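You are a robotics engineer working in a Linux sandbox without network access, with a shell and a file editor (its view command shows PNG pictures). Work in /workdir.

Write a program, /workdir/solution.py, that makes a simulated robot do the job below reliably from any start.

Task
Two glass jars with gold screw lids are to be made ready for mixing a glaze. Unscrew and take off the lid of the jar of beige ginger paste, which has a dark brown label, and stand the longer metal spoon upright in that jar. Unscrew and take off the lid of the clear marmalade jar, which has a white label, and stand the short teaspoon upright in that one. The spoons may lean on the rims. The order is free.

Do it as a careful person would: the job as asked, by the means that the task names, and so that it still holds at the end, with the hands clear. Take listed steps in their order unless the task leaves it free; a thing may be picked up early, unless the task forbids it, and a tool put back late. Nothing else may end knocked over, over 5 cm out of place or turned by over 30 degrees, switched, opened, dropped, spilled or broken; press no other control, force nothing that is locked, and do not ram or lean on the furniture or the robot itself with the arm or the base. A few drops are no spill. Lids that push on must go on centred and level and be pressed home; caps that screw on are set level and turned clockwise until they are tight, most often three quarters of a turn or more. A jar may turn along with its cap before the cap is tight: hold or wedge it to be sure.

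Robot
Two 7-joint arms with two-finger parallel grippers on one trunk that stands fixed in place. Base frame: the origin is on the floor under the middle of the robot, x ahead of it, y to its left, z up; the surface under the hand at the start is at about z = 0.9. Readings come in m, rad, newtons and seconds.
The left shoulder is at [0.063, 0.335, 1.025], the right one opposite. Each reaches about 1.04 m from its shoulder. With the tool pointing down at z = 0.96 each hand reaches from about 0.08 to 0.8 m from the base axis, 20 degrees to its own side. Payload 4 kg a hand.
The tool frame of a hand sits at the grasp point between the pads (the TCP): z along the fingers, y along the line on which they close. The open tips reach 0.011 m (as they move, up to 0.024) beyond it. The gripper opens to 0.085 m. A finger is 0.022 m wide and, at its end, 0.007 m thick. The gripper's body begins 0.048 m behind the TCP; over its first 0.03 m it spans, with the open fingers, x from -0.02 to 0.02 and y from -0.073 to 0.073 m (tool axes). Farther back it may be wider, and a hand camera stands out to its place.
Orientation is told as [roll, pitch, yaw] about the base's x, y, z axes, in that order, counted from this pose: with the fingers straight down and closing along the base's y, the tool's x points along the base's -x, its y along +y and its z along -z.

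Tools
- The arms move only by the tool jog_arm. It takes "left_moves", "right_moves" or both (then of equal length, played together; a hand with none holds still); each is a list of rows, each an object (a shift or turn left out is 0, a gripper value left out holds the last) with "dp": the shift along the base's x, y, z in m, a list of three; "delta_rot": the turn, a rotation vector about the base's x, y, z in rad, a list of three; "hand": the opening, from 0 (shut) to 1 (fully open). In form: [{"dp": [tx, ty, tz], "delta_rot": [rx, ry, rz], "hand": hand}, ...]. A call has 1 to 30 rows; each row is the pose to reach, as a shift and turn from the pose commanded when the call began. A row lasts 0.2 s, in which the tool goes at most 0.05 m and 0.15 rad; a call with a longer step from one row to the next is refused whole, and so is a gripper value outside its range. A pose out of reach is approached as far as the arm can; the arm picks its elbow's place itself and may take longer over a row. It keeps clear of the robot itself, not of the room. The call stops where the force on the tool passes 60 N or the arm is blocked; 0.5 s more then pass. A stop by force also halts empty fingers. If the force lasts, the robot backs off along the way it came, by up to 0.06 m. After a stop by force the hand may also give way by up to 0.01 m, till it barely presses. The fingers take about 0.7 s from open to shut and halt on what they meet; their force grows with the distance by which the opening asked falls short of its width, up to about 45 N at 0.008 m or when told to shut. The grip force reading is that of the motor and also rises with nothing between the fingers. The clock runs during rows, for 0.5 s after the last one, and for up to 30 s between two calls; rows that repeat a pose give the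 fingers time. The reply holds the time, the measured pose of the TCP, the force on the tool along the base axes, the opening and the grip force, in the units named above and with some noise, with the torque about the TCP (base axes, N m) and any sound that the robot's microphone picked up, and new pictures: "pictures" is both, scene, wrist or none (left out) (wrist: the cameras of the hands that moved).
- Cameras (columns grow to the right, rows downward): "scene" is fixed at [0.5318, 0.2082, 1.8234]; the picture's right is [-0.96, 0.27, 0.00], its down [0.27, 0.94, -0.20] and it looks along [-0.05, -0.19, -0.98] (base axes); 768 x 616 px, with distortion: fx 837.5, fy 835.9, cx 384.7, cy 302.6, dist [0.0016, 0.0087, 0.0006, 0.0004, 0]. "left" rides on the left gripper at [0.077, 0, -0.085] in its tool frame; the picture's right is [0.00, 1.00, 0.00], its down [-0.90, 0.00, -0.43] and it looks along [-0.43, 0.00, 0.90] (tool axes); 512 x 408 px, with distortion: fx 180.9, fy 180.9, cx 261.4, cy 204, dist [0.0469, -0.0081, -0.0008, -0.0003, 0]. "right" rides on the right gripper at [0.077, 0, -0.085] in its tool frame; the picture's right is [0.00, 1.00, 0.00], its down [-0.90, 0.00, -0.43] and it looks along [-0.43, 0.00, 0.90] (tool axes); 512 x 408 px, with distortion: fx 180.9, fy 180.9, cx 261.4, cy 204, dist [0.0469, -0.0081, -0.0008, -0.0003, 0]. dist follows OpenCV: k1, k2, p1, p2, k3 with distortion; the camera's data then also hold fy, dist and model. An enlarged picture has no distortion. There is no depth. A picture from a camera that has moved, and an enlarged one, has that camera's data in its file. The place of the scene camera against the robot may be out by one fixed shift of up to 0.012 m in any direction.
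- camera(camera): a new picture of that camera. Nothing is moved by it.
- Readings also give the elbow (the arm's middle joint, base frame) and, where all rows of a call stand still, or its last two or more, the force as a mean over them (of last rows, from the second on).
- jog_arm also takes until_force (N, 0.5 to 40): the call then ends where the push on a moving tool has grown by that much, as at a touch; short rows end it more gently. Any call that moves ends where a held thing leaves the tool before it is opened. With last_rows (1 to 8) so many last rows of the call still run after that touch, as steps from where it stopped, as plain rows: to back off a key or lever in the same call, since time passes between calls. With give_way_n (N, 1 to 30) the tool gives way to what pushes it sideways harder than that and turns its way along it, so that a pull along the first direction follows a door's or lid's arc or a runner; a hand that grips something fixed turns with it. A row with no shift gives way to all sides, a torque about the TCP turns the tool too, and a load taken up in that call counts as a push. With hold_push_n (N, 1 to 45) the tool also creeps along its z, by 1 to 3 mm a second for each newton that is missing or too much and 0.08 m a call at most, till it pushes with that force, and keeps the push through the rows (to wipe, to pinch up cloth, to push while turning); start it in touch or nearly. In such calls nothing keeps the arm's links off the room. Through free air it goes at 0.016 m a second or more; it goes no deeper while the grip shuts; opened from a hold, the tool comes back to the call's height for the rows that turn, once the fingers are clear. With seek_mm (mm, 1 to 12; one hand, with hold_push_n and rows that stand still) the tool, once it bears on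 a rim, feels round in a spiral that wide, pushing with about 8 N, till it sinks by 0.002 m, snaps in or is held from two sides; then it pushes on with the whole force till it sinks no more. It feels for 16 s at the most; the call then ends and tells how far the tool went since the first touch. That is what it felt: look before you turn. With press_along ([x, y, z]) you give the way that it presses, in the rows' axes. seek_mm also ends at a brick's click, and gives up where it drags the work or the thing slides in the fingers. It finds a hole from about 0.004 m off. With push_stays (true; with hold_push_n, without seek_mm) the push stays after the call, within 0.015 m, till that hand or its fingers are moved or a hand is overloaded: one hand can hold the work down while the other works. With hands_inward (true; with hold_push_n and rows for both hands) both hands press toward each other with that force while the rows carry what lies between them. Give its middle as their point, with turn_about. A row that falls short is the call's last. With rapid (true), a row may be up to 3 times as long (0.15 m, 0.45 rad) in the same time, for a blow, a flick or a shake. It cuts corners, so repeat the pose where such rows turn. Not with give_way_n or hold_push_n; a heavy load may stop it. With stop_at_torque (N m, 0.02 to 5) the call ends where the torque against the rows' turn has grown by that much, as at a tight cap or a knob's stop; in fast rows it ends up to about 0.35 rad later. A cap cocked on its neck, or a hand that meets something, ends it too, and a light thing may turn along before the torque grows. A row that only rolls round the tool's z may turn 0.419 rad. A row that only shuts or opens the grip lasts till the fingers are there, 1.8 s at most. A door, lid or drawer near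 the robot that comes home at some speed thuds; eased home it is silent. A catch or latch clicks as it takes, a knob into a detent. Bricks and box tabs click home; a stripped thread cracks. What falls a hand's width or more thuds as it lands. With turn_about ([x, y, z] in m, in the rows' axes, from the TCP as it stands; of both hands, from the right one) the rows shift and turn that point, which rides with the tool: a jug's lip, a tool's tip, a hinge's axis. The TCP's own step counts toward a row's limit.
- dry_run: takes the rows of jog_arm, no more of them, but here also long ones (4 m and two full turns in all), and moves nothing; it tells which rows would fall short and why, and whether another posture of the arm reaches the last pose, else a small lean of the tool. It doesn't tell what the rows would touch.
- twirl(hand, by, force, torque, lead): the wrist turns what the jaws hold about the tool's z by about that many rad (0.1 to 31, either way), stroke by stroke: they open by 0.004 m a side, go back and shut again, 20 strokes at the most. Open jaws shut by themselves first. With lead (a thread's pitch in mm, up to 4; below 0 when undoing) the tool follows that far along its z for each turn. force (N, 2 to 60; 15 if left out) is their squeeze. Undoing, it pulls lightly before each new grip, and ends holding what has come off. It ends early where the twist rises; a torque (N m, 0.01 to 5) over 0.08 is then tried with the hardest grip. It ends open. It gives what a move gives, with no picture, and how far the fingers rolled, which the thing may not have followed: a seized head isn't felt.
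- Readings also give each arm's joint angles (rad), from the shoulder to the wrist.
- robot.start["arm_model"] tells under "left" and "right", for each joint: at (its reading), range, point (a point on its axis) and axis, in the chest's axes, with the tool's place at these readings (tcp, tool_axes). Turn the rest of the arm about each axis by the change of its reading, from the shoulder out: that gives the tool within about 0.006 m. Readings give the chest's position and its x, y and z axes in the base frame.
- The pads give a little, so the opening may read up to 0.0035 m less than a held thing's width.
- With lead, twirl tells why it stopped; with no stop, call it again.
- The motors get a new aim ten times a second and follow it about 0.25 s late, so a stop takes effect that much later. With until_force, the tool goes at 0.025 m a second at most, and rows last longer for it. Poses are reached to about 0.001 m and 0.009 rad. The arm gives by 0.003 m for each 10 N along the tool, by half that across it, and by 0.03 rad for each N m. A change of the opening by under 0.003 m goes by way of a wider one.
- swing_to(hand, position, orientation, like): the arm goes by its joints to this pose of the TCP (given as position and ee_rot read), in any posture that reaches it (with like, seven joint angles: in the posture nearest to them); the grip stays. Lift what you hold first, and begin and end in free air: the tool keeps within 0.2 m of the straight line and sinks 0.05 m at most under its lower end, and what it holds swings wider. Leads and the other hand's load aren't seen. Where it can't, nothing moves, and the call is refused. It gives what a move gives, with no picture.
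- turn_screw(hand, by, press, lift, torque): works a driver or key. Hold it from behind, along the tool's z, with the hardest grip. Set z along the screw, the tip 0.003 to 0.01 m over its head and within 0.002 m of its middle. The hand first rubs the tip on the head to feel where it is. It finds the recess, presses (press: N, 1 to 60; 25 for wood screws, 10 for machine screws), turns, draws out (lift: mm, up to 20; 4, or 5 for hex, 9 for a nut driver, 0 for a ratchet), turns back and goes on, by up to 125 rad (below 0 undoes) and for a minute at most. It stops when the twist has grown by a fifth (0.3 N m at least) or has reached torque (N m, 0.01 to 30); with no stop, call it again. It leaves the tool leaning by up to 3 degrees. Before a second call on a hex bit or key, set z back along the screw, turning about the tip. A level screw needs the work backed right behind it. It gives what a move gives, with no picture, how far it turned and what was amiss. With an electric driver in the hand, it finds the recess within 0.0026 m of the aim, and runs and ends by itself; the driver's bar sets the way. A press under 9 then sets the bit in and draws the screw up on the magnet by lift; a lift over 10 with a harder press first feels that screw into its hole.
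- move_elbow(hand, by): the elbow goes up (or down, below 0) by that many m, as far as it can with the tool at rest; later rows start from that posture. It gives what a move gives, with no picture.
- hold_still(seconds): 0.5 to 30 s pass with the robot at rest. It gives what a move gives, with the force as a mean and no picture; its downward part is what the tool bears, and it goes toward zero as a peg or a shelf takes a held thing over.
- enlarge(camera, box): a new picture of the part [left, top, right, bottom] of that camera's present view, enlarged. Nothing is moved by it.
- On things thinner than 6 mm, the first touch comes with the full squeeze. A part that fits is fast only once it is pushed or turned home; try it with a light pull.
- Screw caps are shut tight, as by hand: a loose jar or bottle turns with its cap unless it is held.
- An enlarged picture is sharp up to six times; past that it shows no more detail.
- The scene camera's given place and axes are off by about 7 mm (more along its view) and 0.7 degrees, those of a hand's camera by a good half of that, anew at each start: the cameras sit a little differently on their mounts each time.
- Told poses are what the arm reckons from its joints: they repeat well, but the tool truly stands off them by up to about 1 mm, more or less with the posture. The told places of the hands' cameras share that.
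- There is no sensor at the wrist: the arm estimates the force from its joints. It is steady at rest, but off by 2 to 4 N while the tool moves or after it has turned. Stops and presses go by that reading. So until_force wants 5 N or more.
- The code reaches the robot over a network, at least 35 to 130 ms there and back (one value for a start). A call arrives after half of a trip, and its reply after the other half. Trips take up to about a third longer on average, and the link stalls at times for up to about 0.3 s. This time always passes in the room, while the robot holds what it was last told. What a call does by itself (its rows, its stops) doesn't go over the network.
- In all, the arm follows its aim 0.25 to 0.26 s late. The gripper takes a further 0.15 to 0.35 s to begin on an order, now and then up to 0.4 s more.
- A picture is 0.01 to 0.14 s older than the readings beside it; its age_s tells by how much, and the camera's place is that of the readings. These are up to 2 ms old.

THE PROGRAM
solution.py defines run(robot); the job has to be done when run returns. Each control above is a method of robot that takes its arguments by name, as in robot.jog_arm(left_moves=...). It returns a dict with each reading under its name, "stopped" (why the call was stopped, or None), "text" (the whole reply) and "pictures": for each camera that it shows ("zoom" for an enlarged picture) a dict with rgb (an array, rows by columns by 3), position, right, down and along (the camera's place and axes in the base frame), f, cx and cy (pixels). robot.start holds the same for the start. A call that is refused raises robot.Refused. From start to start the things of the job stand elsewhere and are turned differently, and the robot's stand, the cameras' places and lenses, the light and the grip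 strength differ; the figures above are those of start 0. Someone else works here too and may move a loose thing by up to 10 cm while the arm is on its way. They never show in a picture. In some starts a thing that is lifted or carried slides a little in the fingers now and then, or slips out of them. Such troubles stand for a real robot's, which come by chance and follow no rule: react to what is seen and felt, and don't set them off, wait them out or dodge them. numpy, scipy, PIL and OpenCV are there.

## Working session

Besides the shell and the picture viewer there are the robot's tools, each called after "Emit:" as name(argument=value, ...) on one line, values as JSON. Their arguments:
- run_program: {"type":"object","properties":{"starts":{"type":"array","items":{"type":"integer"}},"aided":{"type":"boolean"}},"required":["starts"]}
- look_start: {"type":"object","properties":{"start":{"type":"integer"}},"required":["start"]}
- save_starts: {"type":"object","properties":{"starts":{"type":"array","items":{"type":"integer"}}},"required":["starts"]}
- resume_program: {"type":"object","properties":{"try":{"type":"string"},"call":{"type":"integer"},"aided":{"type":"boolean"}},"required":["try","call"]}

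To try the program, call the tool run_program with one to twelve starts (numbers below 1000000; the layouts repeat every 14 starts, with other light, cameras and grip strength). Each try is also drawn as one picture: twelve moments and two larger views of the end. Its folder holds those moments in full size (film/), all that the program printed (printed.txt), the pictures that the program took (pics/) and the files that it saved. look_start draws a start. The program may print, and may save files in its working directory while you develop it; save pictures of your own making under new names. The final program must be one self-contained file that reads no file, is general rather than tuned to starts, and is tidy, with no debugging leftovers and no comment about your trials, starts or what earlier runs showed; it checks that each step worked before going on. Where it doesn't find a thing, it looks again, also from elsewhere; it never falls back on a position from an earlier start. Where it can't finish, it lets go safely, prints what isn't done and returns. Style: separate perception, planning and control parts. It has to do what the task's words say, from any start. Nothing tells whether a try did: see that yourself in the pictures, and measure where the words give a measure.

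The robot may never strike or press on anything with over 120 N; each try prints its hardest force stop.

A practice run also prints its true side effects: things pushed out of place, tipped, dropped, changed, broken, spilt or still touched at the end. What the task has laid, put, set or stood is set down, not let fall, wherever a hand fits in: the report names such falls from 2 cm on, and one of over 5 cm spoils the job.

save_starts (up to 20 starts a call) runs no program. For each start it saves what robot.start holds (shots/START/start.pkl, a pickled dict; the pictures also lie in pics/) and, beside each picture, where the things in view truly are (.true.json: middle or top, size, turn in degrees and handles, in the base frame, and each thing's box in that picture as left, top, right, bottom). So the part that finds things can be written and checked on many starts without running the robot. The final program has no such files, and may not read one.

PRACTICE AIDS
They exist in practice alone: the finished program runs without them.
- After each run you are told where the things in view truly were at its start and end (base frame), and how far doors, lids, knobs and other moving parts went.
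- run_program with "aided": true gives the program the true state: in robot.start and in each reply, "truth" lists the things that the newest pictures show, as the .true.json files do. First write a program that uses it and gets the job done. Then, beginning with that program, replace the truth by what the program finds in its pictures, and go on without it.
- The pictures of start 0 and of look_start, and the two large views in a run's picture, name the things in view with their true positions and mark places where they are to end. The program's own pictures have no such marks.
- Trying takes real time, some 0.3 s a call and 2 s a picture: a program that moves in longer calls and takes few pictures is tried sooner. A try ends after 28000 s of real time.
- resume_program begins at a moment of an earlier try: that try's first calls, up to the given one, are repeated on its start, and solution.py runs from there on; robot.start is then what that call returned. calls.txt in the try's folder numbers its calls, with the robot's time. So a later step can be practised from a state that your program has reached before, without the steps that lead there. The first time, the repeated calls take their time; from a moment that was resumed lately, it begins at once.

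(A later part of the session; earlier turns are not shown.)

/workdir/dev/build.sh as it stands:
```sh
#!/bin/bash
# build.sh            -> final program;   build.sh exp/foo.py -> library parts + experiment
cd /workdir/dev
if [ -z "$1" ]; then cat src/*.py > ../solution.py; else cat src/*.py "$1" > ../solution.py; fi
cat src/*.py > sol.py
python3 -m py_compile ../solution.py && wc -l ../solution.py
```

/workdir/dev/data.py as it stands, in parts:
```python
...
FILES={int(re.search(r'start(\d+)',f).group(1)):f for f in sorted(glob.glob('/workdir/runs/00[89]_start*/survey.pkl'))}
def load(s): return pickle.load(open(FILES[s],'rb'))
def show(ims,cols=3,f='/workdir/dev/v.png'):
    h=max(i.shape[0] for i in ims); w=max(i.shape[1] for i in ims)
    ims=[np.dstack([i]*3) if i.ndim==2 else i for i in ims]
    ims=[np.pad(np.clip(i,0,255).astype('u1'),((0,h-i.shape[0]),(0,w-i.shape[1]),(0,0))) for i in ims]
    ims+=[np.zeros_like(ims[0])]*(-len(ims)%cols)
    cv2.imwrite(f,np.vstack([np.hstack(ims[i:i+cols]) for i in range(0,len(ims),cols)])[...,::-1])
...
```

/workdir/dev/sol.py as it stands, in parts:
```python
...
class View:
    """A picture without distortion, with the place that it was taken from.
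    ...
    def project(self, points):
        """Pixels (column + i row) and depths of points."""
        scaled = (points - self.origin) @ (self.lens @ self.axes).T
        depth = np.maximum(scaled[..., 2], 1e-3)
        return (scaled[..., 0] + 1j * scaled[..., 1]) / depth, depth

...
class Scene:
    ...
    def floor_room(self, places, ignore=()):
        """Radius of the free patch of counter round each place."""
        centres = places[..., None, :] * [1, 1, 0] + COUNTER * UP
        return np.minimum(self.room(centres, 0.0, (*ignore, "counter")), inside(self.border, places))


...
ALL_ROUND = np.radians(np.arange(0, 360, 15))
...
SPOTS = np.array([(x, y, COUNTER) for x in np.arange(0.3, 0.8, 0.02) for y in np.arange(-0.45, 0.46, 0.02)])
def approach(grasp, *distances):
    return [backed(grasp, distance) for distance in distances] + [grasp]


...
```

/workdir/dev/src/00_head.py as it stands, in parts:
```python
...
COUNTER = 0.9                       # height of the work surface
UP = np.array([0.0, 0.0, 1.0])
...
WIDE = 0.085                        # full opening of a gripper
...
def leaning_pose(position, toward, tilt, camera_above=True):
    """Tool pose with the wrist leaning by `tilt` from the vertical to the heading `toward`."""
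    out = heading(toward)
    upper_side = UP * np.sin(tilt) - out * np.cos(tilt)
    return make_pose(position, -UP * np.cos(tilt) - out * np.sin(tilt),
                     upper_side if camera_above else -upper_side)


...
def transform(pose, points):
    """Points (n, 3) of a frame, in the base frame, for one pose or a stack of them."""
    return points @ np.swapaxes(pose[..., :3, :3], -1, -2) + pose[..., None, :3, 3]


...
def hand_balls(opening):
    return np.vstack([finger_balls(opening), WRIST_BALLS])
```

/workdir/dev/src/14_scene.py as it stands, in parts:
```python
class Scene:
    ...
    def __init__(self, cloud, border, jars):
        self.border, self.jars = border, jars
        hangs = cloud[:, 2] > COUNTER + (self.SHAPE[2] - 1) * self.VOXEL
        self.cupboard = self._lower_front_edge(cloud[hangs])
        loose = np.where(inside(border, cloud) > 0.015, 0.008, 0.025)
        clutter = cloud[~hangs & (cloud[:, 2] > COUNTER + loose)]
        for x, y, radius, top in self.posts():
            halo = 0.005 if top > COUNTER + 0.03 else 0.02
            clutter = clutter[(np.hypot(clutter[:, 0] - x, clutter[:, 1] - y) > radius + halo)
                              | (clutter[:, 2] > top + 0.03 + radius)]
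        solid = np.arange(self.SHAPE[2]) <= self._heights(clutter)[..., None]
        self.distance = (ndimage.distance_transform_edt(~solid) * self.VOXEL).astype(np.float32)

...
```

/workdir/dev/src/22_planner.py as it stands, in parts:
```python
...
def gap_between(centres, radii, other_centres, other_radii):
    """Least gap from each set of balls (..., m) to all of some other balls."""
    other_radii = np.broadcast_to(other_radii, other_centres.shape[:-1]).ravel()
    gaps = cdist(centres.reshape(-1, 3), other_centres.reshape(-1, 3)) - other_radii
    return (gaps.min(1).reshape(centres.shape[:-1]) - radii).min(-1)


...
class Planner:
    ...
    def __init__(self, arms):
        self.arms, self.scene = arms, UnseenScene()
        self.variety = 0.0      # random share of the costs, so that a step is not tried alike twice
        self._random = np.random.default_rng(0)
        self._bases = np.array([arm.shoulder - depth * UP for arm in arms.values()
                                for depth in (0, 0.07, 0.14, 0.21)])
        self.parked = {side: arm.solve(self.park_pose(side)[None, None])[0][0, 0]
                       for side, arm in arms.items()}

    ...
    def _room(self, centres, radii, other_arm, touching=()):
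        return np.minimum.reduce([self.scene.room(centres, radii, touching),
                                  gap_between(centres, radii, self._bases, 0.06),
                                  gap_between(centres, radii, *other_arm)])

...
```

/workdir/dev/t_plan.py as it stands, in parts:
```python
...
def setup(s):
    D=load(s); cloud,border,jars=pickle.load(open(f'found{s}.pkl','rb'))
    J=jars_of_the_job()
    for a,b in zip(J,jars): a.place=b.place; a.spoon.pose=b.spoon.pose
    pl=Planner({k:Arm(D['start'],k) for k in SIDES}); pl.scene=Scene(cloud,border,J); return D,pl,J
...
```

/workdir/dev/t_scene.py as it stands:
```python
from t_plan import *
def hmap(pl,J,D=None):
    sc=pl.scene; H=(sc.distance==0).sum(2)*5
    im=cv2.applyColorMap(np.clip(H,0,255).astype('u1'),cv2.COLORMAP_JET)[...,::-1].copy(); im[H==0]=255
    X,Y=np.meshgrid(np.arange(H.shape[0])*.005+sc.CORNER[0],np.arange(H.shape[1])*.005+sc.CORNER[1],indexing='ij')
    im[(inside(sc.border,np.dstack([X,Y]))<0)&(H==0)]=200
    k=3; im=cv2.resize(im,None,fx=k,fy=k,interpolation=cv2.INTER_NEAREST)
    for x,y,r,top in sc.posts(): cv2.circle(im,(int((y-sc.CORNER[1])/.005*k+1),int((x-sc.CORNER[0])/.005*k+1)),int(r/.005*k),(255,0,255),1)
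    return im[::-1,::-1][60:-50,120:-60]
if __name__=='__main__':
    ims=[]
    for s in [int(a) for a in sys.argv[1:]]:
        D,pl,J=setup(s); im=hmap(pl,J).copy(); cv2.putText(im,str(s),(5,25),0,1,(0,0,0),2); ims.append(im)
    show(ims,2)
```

View /workdir/dev/v.png

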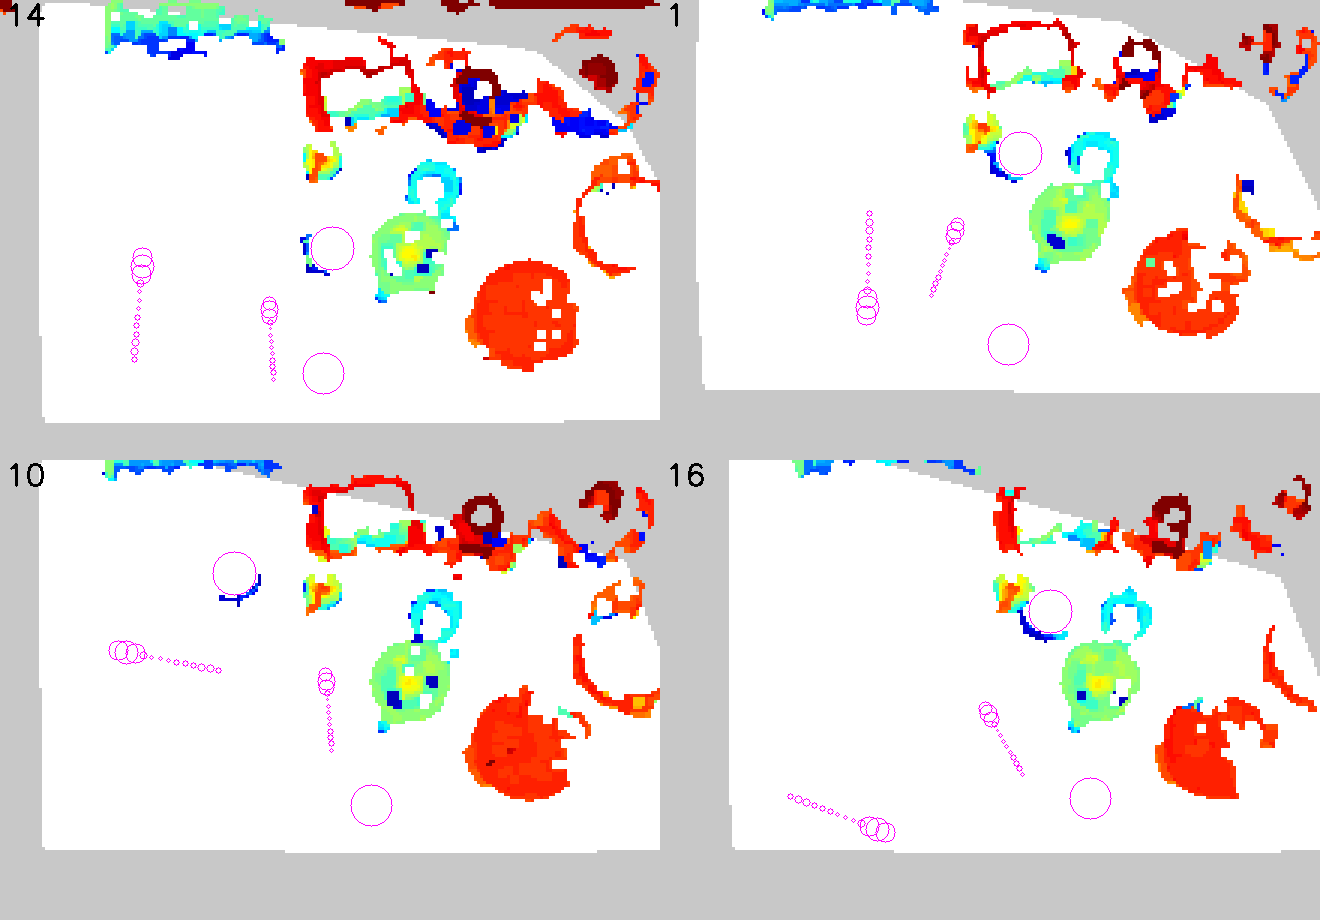

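```bash
cd /workdir/dev; python3 - <<'E'
from t_plan import *
for s in FILES:
    cloud,border,jars=pickle.load(open(f'found{s}.pkl','rb')); line=f'{s}:'
    for j in jars:
        d=np.hypot(*(cloud[:,:2]-j.place[:2]).T)-j.radius; z=cloud[:,2]-COUNTER
        for lo,hi in((.008,.03),(.03,.06),(.06,.09),(.09,.12),(.12,.16)):
            m=(z>lo)&(z<hi); line+=' '+'/'.join(str(((d>a)&(d<b)&m).sum()) for a,b in((.005,.009),(.009,.014),(.014,.022)))
        line+='  |'
    print(line)
E
```

```text
1: 4/23/1 0/0/0 0/0/0 0/0/0 0/0/0  | 112/105/8 86/66/60 51/77/111 7/21/76 20/13/111  |
10: 0/2/0 3/0/0 1/0/0 0/0/0 0/0/0  | 118/2/1 28/0/0 0/0/0 0/0/0 0/0/0  |
11: 6/0/0 0/0/0 0/0/0 0/0/0 0/0/0  | 101/40/0 8/0/0 12/0/0 2/0/0 4/0/0  |
12: 7/0/0 31/0/0 3/0/0 0/0/0 0/0/0  | 14/30/5 37/0/0 28/3/0 0/0/0 2/0/0  |
13: 33/7/0 12/0/0 8/0/0 2/0/0 0/0/0  | 3/16/0 3/0/0 0/0/0 1/0/0 0/0/0  |
14: 8/0/0 2/1/0 1/1/0 0/0/0 0/0/0  | 64/24/6 12/0/0 1/0/0 17/0/0 2/0/0  |
16: 37/0/0 13/0/0 4/0/0 0/0/0 0/0/0  | 57/35/10 60/45/70 23/40/61 3/32/54 21/16/97  |
17: 19/6/5 13/0/0 2/0/0 0/0/0 0/0/0  | 93/112/18 86/125/92 114/78/146 97/140/130 9/32/101  |
18: 17/18/13 81/3/132 30/3/65 0/0/0 0/0/0  | 133/35/29 124/63/140 45/78/194 79/197/230 1/38/389  |
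5: 14/3/0 0/0/0 38/0/0 0/0/0 0/0/0  | 1/0/0 16/0/0 4/0/0 22/0/0 0/0/0  |
6: 7/14/7 0/0/0 5/0/0 0/0/0 0/0/0  | 25/57/0 34/0/0 5/0/0 3/0/0 1/2/0  |
7: 11/0/0 13/0/0 6/0/0 0/0/0 0/0/0  | 57/16/0 14/0/0 1/0/0 4/0/0 0/0/0  |
8: 22/5/6 5/0/0 6/0/0 0/0/0 0/0/0  | 87/56/0 27/0/0 29/0/0 1/0/0 19/0/0  |
9: 4/0/0 0/0/0 26/0/0 0/0/0 0/0/0  | 10/1/0 4/0/0 0/0/0 0/0/0 0/0/0  |
```

```bash
cd /workdir/dev; python3 - <<'E'
p='src/14_scene.py'; s=open(p).read()
s=s.replace('''            halo = 0.005 if top > COUNTER + 0.03 else 0.02
''','''            halo = np.where(clutter[:, 2] < COUNTER + 0.035, 0.025, 0.01)    # stray points of the thing itself
''')
open(p,'w').write(s)
E
./build.sh; (python3 t_plan.py 14 1 16 17 18 5 6 > p1.log 2>&1 &  python3 t_plan.py 7 8 9 10 11 12 13 > p2.log 2>&1; wait); cat p1.log p2.log | sed 's/dir //g; s/tilt //g; s/cam//g'
```

```text
1166 ../solution.py
14 cupboard [0.629 1.396]
  marm tw r[-180 0 ^ c1.2] s90 ho l[-165 76 ^ c1.8] r22X2 lid[0.44 0.13] 4s
       pick l[-180 0 ^ c0.3] r1 slant 35 True offer [0.67 0.14 1.02] l[120 70 v c-0.5] r[-124 40 ^ c0.9] r241 in r[-180 35 ^ c0.5] w l[75 65 ^ c-0.7] r211 5s
  ging tw r[-150 15 ^ c2.7] s40 ho l[75 76 ^ c1.2] r1212 lid[0.52 0.05] 3s
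       pick l[-180 0 ^ c0.1] r1 slant 35 True offer [0.65 0.18 1.01] l[120 70 v c-0.3] r[-124 40 ^ c0.7] r241 in r[-165 35 ^ c0.5] w l[90 65 ^ c-0.7] r212 5s
1 cupboard [0.668 1.398]
  marm tw r[-180 0 ^ c1.2] s90 ho l[-165 76 ^ c1.7] r2122 lid[ 0.48 -0.19] 2s
       pick l[-180 0 ^ c0.2] r1 slant 35 True offer [0.58 0.02 1.02] l[90 70 v c-0.5] r[-154 40 ^ c0.7] r211 in r[180 35 ^ c0.5] w l[75 65 ^ c-0.7] r211 3s
  ging  !!! there is no place at which the ginger paste jar can be opened 1s
16 cupboard [0.683 1.396]
  marm tw r[-180 0 ^ c1.3] s90 ho l[165 76 ^ c1.8] r2122 lid[ 0.48 -0.01] 3s
       pick r[-180 0 ^ c0.3] r1 slant 35 True offer [0.61 0.1  1.02] r[-120 70 v c-0.5] l[124 40 ^ c0.7] r211 in l[135 35 ^ c0.4] w r[-120 65 ^ c-0.2] r211 4s
  ging  !!! there is no place at which the ginger paste jar can be opened 1s
17 cupboard [0.631 1.398]
  marm tw r[-180 0 ^ c1.2] s90 ho l[60 84 ^ c1.7] r1112 lid[ 0.46 -0.07] 3s
       pick r[-180 0 ^ c0.3] r2 slant 35 True offer [0.54 0.08 1.02] r[-120 40 v c-0.7] l[102 58 ^ c0.7] r111 in l[150 35 ^ c0.5] w r[-105 65 ^ c-0.3] r211 4s
  ging  !!! there is no place at which the ginger paste jar can be opened 1s
18 cupboard [0.583 1.397]
  marm tw r[-180 0 ^ c1.6] s60 ho l[165 68 ^ c1.5] r2122 lid[0.38 0.03] 2s
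       pick r[-180 0 ^ c0.1] r1 slant 35 True offer [0.64 0.14 1.02] r[-120 40 v c-0.5] l[102 58 ^ c0.8] r121 in l[60 35 ^ c0.8] w r[165 65 ^ c-0.4] r412 5s
  ging  !!! there is no place at which the ginger paste jar can be opened 1s
5 cupboard [0.618 1.397]
  marm tw r[-30 15 v c1.6] s90 ho l[-165 68 ^ c1.5] r2122 lid[ 0.44 -0.21] 3s
       pick l[-180 0 ^ c0.1] r1 slant 35 True offer [0.44 0.16 1.02] l[90 70 v c-0.3] r[-154 40 ^ c0.8] r211 in r[-90 35 ^ c0.5] w l[165 65 ^ c-0.5] r211 5s
  ging tw r[-150 30 ^ c2.1] s60 ho l[75 68 ^ c1.0] r1213 lid[0.48 0.09] 2s
       pick l[-180 0 ^ c0.4] r2 slant 35 True offer [0.6  0.24 1.02] l[120 40 v c-0.4] r[-102 58 ^ c0.6] r111 in r[-165 35 ^ c0.4] w l[90 65 ^ c-0.6] r211 4s
6 cupboard [0.633 1.398]
  marm tw r[-45 15 v c1.5] s90 ho l[180 68 ^ c1.5] r2123 lid[ 0.46 -0.11] 3s
       pick r[-180 0 ^ c0.2] r1 slant 35 True offer [0.5  0.04 1.02] r[-120 40 v c-0.5] l[102 58 ^ c0.8] r111 in l[45 35 ^ c0.8] w r[150 65 ^ c-0.4] r2X1 4s
  ging tw l[120 30 ^ c2.5] s60 ho r[150 76 ^ c2.1] r22X2 lid[0.56 0.05] 2s
       pick l[-180 0 ^ c0.2] r1 slant 50 False offer [0.46 0.21 1.02] l[60 10 v c-0.4] r[-170 84 v c0.9] r121 in r[180 50 v c0.6] w l[90 65 ^ c-0.5] r221 4s
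7 cupboard [0.682 1.398]
  marm tw r[-180 0 ^ c1.3] s90 ho l[180 76 ^ c1.7] r2222 lid[0.48 0.01] 3s
       pick l[-180 0 ^ c0.4] r1 slant 35 True offer [0.56 0.22 1.02] l[120 40 v c-0.3] r[-102 58 ^ c0.8] r111 in r[180 35 ^ c0.6] w l[75 65 ^ c-0.7] r211 6s
  ging tw r[-135 30 ^ c3.3] s40 ho l[105 68 ^ c1.3] r1312 lid[0.52 0.13] 2s
       pick l[-153 15 v c0.7] r1 slant 50 True offer [0.71 0.14 1.07] l[120 85 v c-0.1] r[-134 53 ^ c0.6] r221 in r[-150 50 ^ c0.5] w l[105 65 ^ c-0.8] r212 5s
8 cupboard [0.656 1.4  ]
  marm tw r[-150 15 ^ c1.5] s90 ho l[75 68 ^ c1.4] r1112 lid[ 0.48 -0.05] 3s
       pick l[105 15 ^ c0.7] rX slant 35 True offer [0.69 0.14 1.02] l[120 55 v c-0.2] r[-124 40 ^ c0.9] r111 in r[-90 35 ^ c0.5] w l[165 65 ^ c-0.6] r211 3s
  ging tw r[-150 45 ^ c2.7] s60 ho l[90 76 ^ c1.3] r1213 lid[0.72 0.17] 2s
       pick l[-180 0 ^ c0.2] r1 slant 50 False offer [0.54 0.14 1.01] l[90 70 v c-0.2] r[-164 53 v c0.6] r221 in r[-135 50 v c0.6] w l[105 65 ^ c-0.6] r311 4s
9 cupboard [0.633 1.396]
  marm tw r[-180 0 ^ c1.2] s90 ho l[180 76 ^ c1.8] r2122 lid[ 0.42 -0.21] 3s
       pick l[-180 0 ^ c0.2] r1 slant 35 True offer [0.59 0.14 1.02] l[120 70 v c-0.5] r[-124 40 ^ c0.7] r211 in r[180 35 ^ c0.5] w l[75 65 ^ c-0.7] r211 5s
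  ging tw r[-135 45 ^ c2.8] s60 ho l[105 68 ^ c1.5] r111X lid[0.56 0.13] 2s
       pick r[-179 30 v c1.5] r2 slant 50 True offer [0.52 0.   1.08] r[-120 40 v c0.3] l[110 84 ^ c0.8] r311 in l[150 50 ^ c0.5] w r[-90 50 ^ c0.2] r3X1 4s
10 cupboard [0.683 1.398]
  marm tw r[-150 15 ^ c1.5] s90 ho l[75 68 ^ c1.4] r1112 lid[0.5  0.03] 3s
       pick r[-176 15 ^ c0.7] r2 slant 35 True offer [0.5  0.2  1.02] r[-90 55 v c-0.4] l[154 40 ^ c0.8] r211 in l[60 35 ^ c0.6] w r[165 65 ^ c-0.4] r111 3s
  ging FETCH [0.78 0.11] l[180 60 ^ c0.6] r1 tw l[150 30 ^ c3.0] s40 ho r[-165 84 ^ c2.6] r2132 lid[0.62 0.01] back l[180 30 ^ c0.5] 6s
       pick l[-180 0 ^ c0.5] rX slant 65 True offer [0.66 0.22 1.02] l[120 40 v c-0.4] r[-130 74 ^ c0.7] r121 in r[-150 65 ^ c0.7] w l[120 65 ^ c-0.7] r212 3s
11 cupboard [0.682 1.399]
  marm tw r[-180 0 ^ c2.2] s90 ho l[180 76 ^ c1.7] r2122 lid[0.48 0.13] 2s
       pick l[-180 0 ^ c0.2] r1 slant 35 True offer [0.72 0.28 1.02] l[120 40 v c-0.2] r[-102 58 ^ c1.7] r221 in r[-165 35 ^ c0.7] w l[90 65 ^ c-0.6] r212 3s
  ging tw l[135 15 ^ c1.9] s60 ho r[165 76 ^ c1.3] r2132 lid[0.5  0.01] 2s
       pick l[-180 0 ^ c0.2] r1 slant 50 True offer [0.68 0.24 1.02] l[120 40 v c-0.5] r[-117 66 ^ c0.8] r111 in r[-150 50 ^ c0.4] w l[105 65 ^ c-0.7] r211 4s
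12 cupboard [0.636 1.397]
  marm tw l[-180 0 ^ c1.5] s90 ho r[150 76 ^ c1.7] r22X2 lid[0.44 0.05] 3s
       pick r[-180 0 ^ c0.2] r1 slant 35 True  !!! there is no room to hand the teaspoon over 1s
  ging tw r[-150 45 ^ c2.8] s60 ho l[90 68 ^ c1.1] r111X lid[0.64 0.23] 2s
       pick l[-180 0 ^ c0.7] r1 slant 50 False offer [0.46 0.23 1.02] l[60 10 ^ c-0.2] r[-170 84 v c0.8] r121 in r[-165 50 v c0.6] w l[105 65 ^ c-0.6] r211 4s
13 cupboard [0.684 1.396]
  marm tw r[-165 15 ^ c1.6] s90 ho l[60 68 ^ c1.5] r1113 lid[ 0.46 -0.13] 2s
       pick r[-180 0 ^ c0.2] r1 slant 35 True offer [0.74 0.16 1.02] r[-120 40 v c0.1] l[102 58 ^ c0.9] r221 in l[135 35 ^ c0.4] w r[-120 65 ^ c-0.3] r311 2s
  ging tw r[-165 30 ^ c2.3] s60 ho l[90 84 ^ c1.7] r1112 lid[0.5  0.03] 2s
       pick l[-180 0 ^ c0.1] r1 slant 50 True offer [0.61 0.18 1.01] l[120 70 v c-0.3] r[-134 53 ^ c0.6] r211 in r[-150 50 ^ c0.5] w l[105 65 ^ c-0.7] r211 4s
```

```bash
cd /workdir; ls runs/010_start0/film | head -20; python3 - <<'E'
import sys; sys.path.insert(0,'dev')
from data import *
from sol import *
D=pickle.load(open('runs/010_start0/ho.pkl','rb'))
ims=[]
for i in (5,9,16,20):
    x=D['shots'][i]; v=View(x['pic'],x['pic']['position']); im=cv2.resize(v.rgb,None,fx=1.4,fy=1.4)
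    for X in (-.2,-.1,0,.1):
        px,d=v.project(np.array([[X,0,z] for z in np.arange(.74,1.5,.05)]))
        for p,dd in zip(px,d):
            if dd>.05 and abs(p)<2000: cv2.circle(im,(int(p.real*1.4),int(p.imag*1.4)),2,(255,0,0) if X==0 else (0,255,0),-1)
    ims.append(im)
show(ims,2)
E
```

```text
00_0s.png
01_10s.png
02_26s.png
03_38s.png
04_51s.png
05_71s.png
06_76s.png
07_92s.png
08_108s.png
09_123s.png
10_141s.png
11_155s.png
```

View /workdir/dev/v.png

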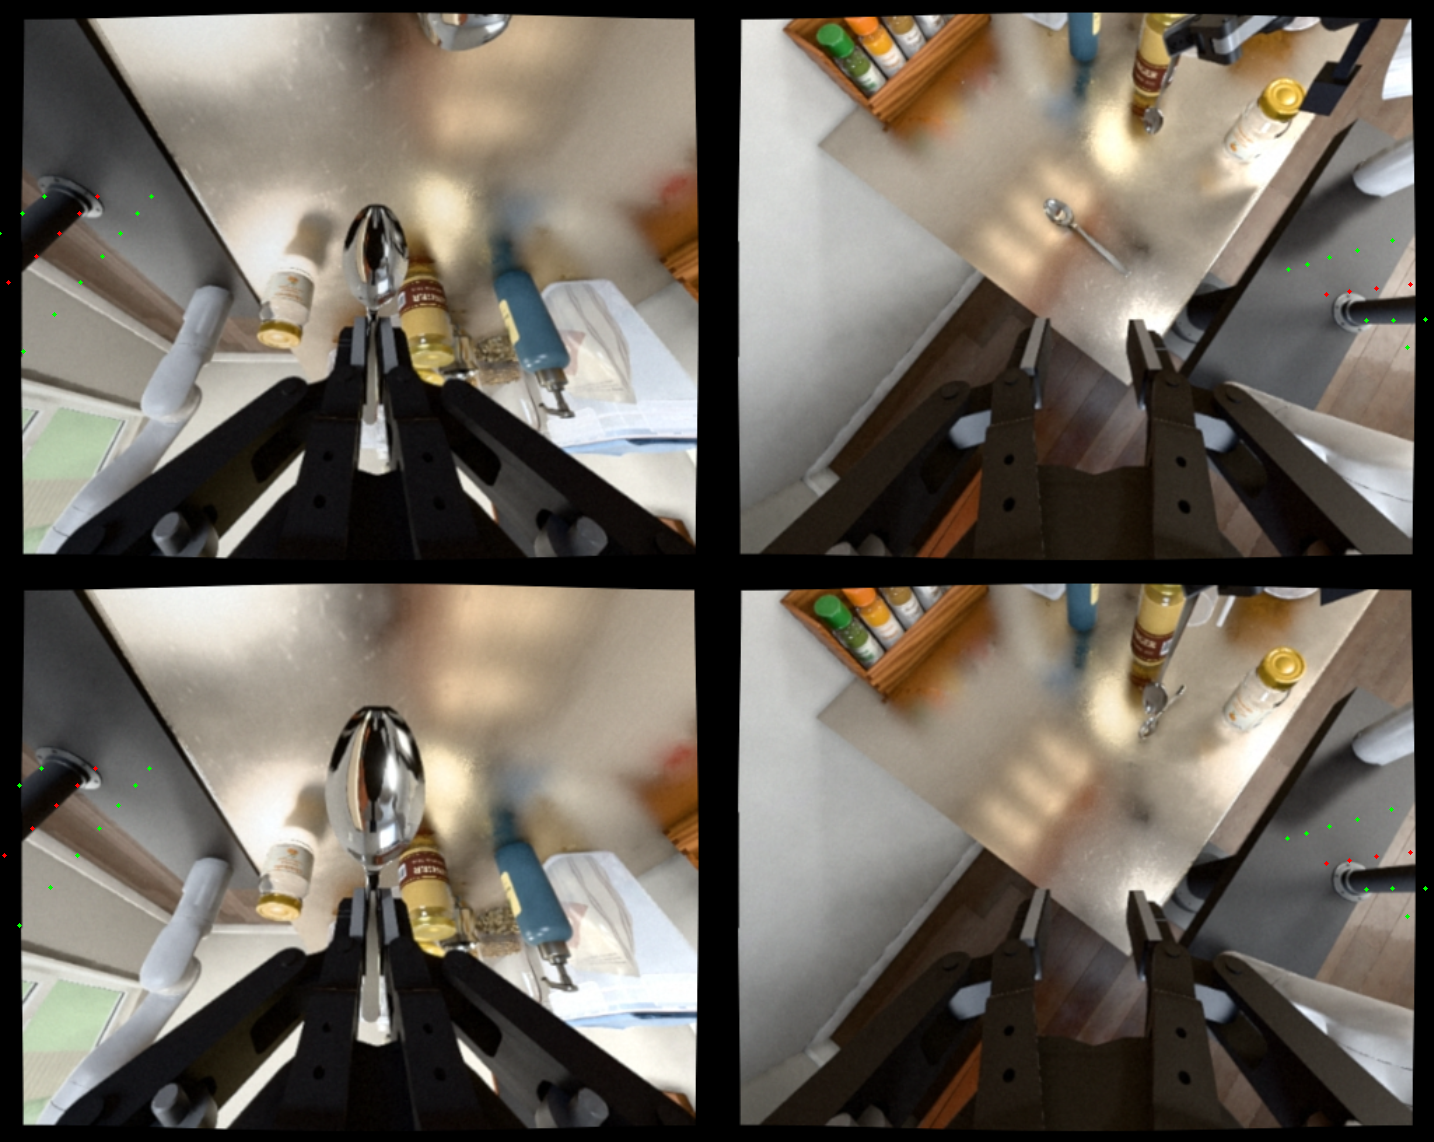

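```bash
cd /workdir/dev; python3 - <<'E'
p='src/22_planner.py'; s=open(p).read()
s=s.replace('''        self._bases = np.array([arm.shoulder - depth * UP for arm in arms.values()
                                for depth in (0, 0.07, 0.14, 0.21)])
''','''        columns = [(*arm.shoulder - depth * UP, 0.065) for arm in arms.values() for depth in (0, 0.08, 0.16)]
        mast = [(-0.04, 0.0, z, 0.08) for z in np.arange(0.85, 1.7, 0.1)]
        self._trunk = np.array(columns + mast)
''').replace("gap_between(centres, radii, self._bases, 0.06)","gap_between(centres, radii, self._trunk[:, :3], self._trunk[:, 3])")
open(p,'w').write(s)
E
./build.sh; python3 - <<'E'
from t_plan import *
for s in (1,16,17,18):
    D,pl,J=setup(s); jar=J[1]; J[0].closed=False; J[0].spoon.standing=True; sc=pl.scene
    shifts = SPOTS - jar.place
    lines = jar.place + shifts[:, None] * np.linspace(0, 1, 25)[:, None]
    room = sc.floor_room(lines, [jar.name]) - jar.radius
    far=np.linalg.norm(shifts,axis=1)>.12
    i=np.argsort(-(room.min(1)+.01*room[:,:12].mean(1))*1.0-far)[:3]
    print(s,'start room',room[0,0].round(4),[(SPOTS[k,:2].round(2),room[k].min().round(4),np.degrees(np.arctan2(shifts[k,1],shifts[k,0])).round()) for k in i])
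    W=hand_balls(WIDE)
    for tilt in (0,15,30,45,60):
        r=[]
        for toward in ALL_ROUND:
            g=leaning_pose(jar.place + (jar.lid_top - 0.029) * UP, toward, np.radians(tilt)); P=np.array(approach(g,.08,.04))
            r.append(sc.room(transform(P,W[:,:3]),W[:,3],[jar.name]).min())
        print('  ',tilt,(np.array(r)*1000).round().astype(int)[6:19],'own',(sc.room(transform(P,W[:,:3]),W[:,3],[]).min()).round(4))
E
```

```text
1167 ../solution.py
1 start room 0.0078 [(array([ 0.48, -0.01]), np.float64(0.0078), np.float64(161.0)), (array([ 0.54, -0.03]), np.float64(0.0078), np.float64(160.0)), (array([ 0.58, -0.05]), np.float64(0.0078), np.float64(162.0))]
   0 [ 13   6  -7 -17 -16 -13  -2  10   3 -11 -17 -12 -16] own -0.0125
   15 [-11  -5 -17 -17 -14  -5  -2   9  10   2  -1   3   6] own -0.0151
   30 [-27 -17 -17 -17 -10  -5  -2   9  15  14  15  15   8] own -0.017
   45 [-38 -20 -17 -17  -9  -5  -2  -2 -11 -11  -7   5   0] own -0.017
   60 [-27 -18 -17 -17  -9 -11 -10 -18 -18 -24 -18 -11 -10] own -0.0449
16 start room 0.0078 [(array([0.4 , 0.01]), np.float64(0.0078), np.float64(155.0)), (array([ 0.4 , -0.01]), np.float64(0.0078), np.float64(157.0)), (array([ 0.42, -0.01]), np.float64(0.0078), np.float64(156.0))]
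   0 [ 11   7  -7 -17 -17 -10  -5   6   4  -6 -19 -15 -16] own -0.0099
   15 [-12  -5 -16 -17 -13  -7  -1   6  12   3   1   6   6] own -0.017
   30 [-27 -17 -17 -17 -12  -7  -1   6  12  11  16  16   8] own -0.017
   45 [-38 -23 -17 -17 -12  -7  -1  -6 -12 -14   0   2  -1] own -0.017
   60 [-26 -22 -17 -17 -11 -13 -10 -18 -21 -24 -18 -12 -12] own -0.03
17 start room 0.0082 [(array([ 0.34, -0.03]), np.float64(0.0025), np.float64(168.0)), (array([ 0.52, -0.07]), np.float64(0.0024), np.float64(169.0)), (array([ 0.42, -0.05]), np.float64(0.0023), np.float64(169.0))]
   0 [  9   5  -6 -17 -17 -16  -7  -9  -1  -9 -20 -20 -16] own -0.0104
   15 [-10  -8 -15 -17 -12 -12  -6   6   7  -1  -1   6   5] own -0.017
   30 [-23 -17 -17 -17 -11 -12  -6   6  10  10  19  14   5] own -0.018
   45 [-34 -17 -17 -17 -11 -10  -6  -6 -13 -11  -3   5   2] own -0.041
   60 [-26 -21 -17 -17 -12 -10 -10 -18 -21 -41 -18 -10 -10] own -0.0436
18 start room 0.0071 [(array([ 0.46, -0.11]), np.float64(0.0033), np.float64(168.0)), (array([ 0.48, -0.11]), np.float64(0.0028), np.float64(166.0)), (array([ 0.4 , -0.09]), np.float64(0.0028), np.float64(166.0))]
   0 [ 13   0 -11 -16 -17 -12  -6  -9  -5 -15 -17 -15 -17] own -0.0119
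   15 [-13 -10 -15 -17 -16 -11  -5   6  15   7   3   5   5] own -0.017
   30 [-26 -17 -17 -17 -12 -11  -5   6  15  15  16  18   8] own -0.0174
   45 [-38 -23 -17 -17 -11 -11  -5  -2 -10 -11  -3   4   1] own -0.0351
   60 [-26 -21 -17 -17 -11 -11  -9 -18 -19 -19 -18 -10 -10] own -0.0438
```

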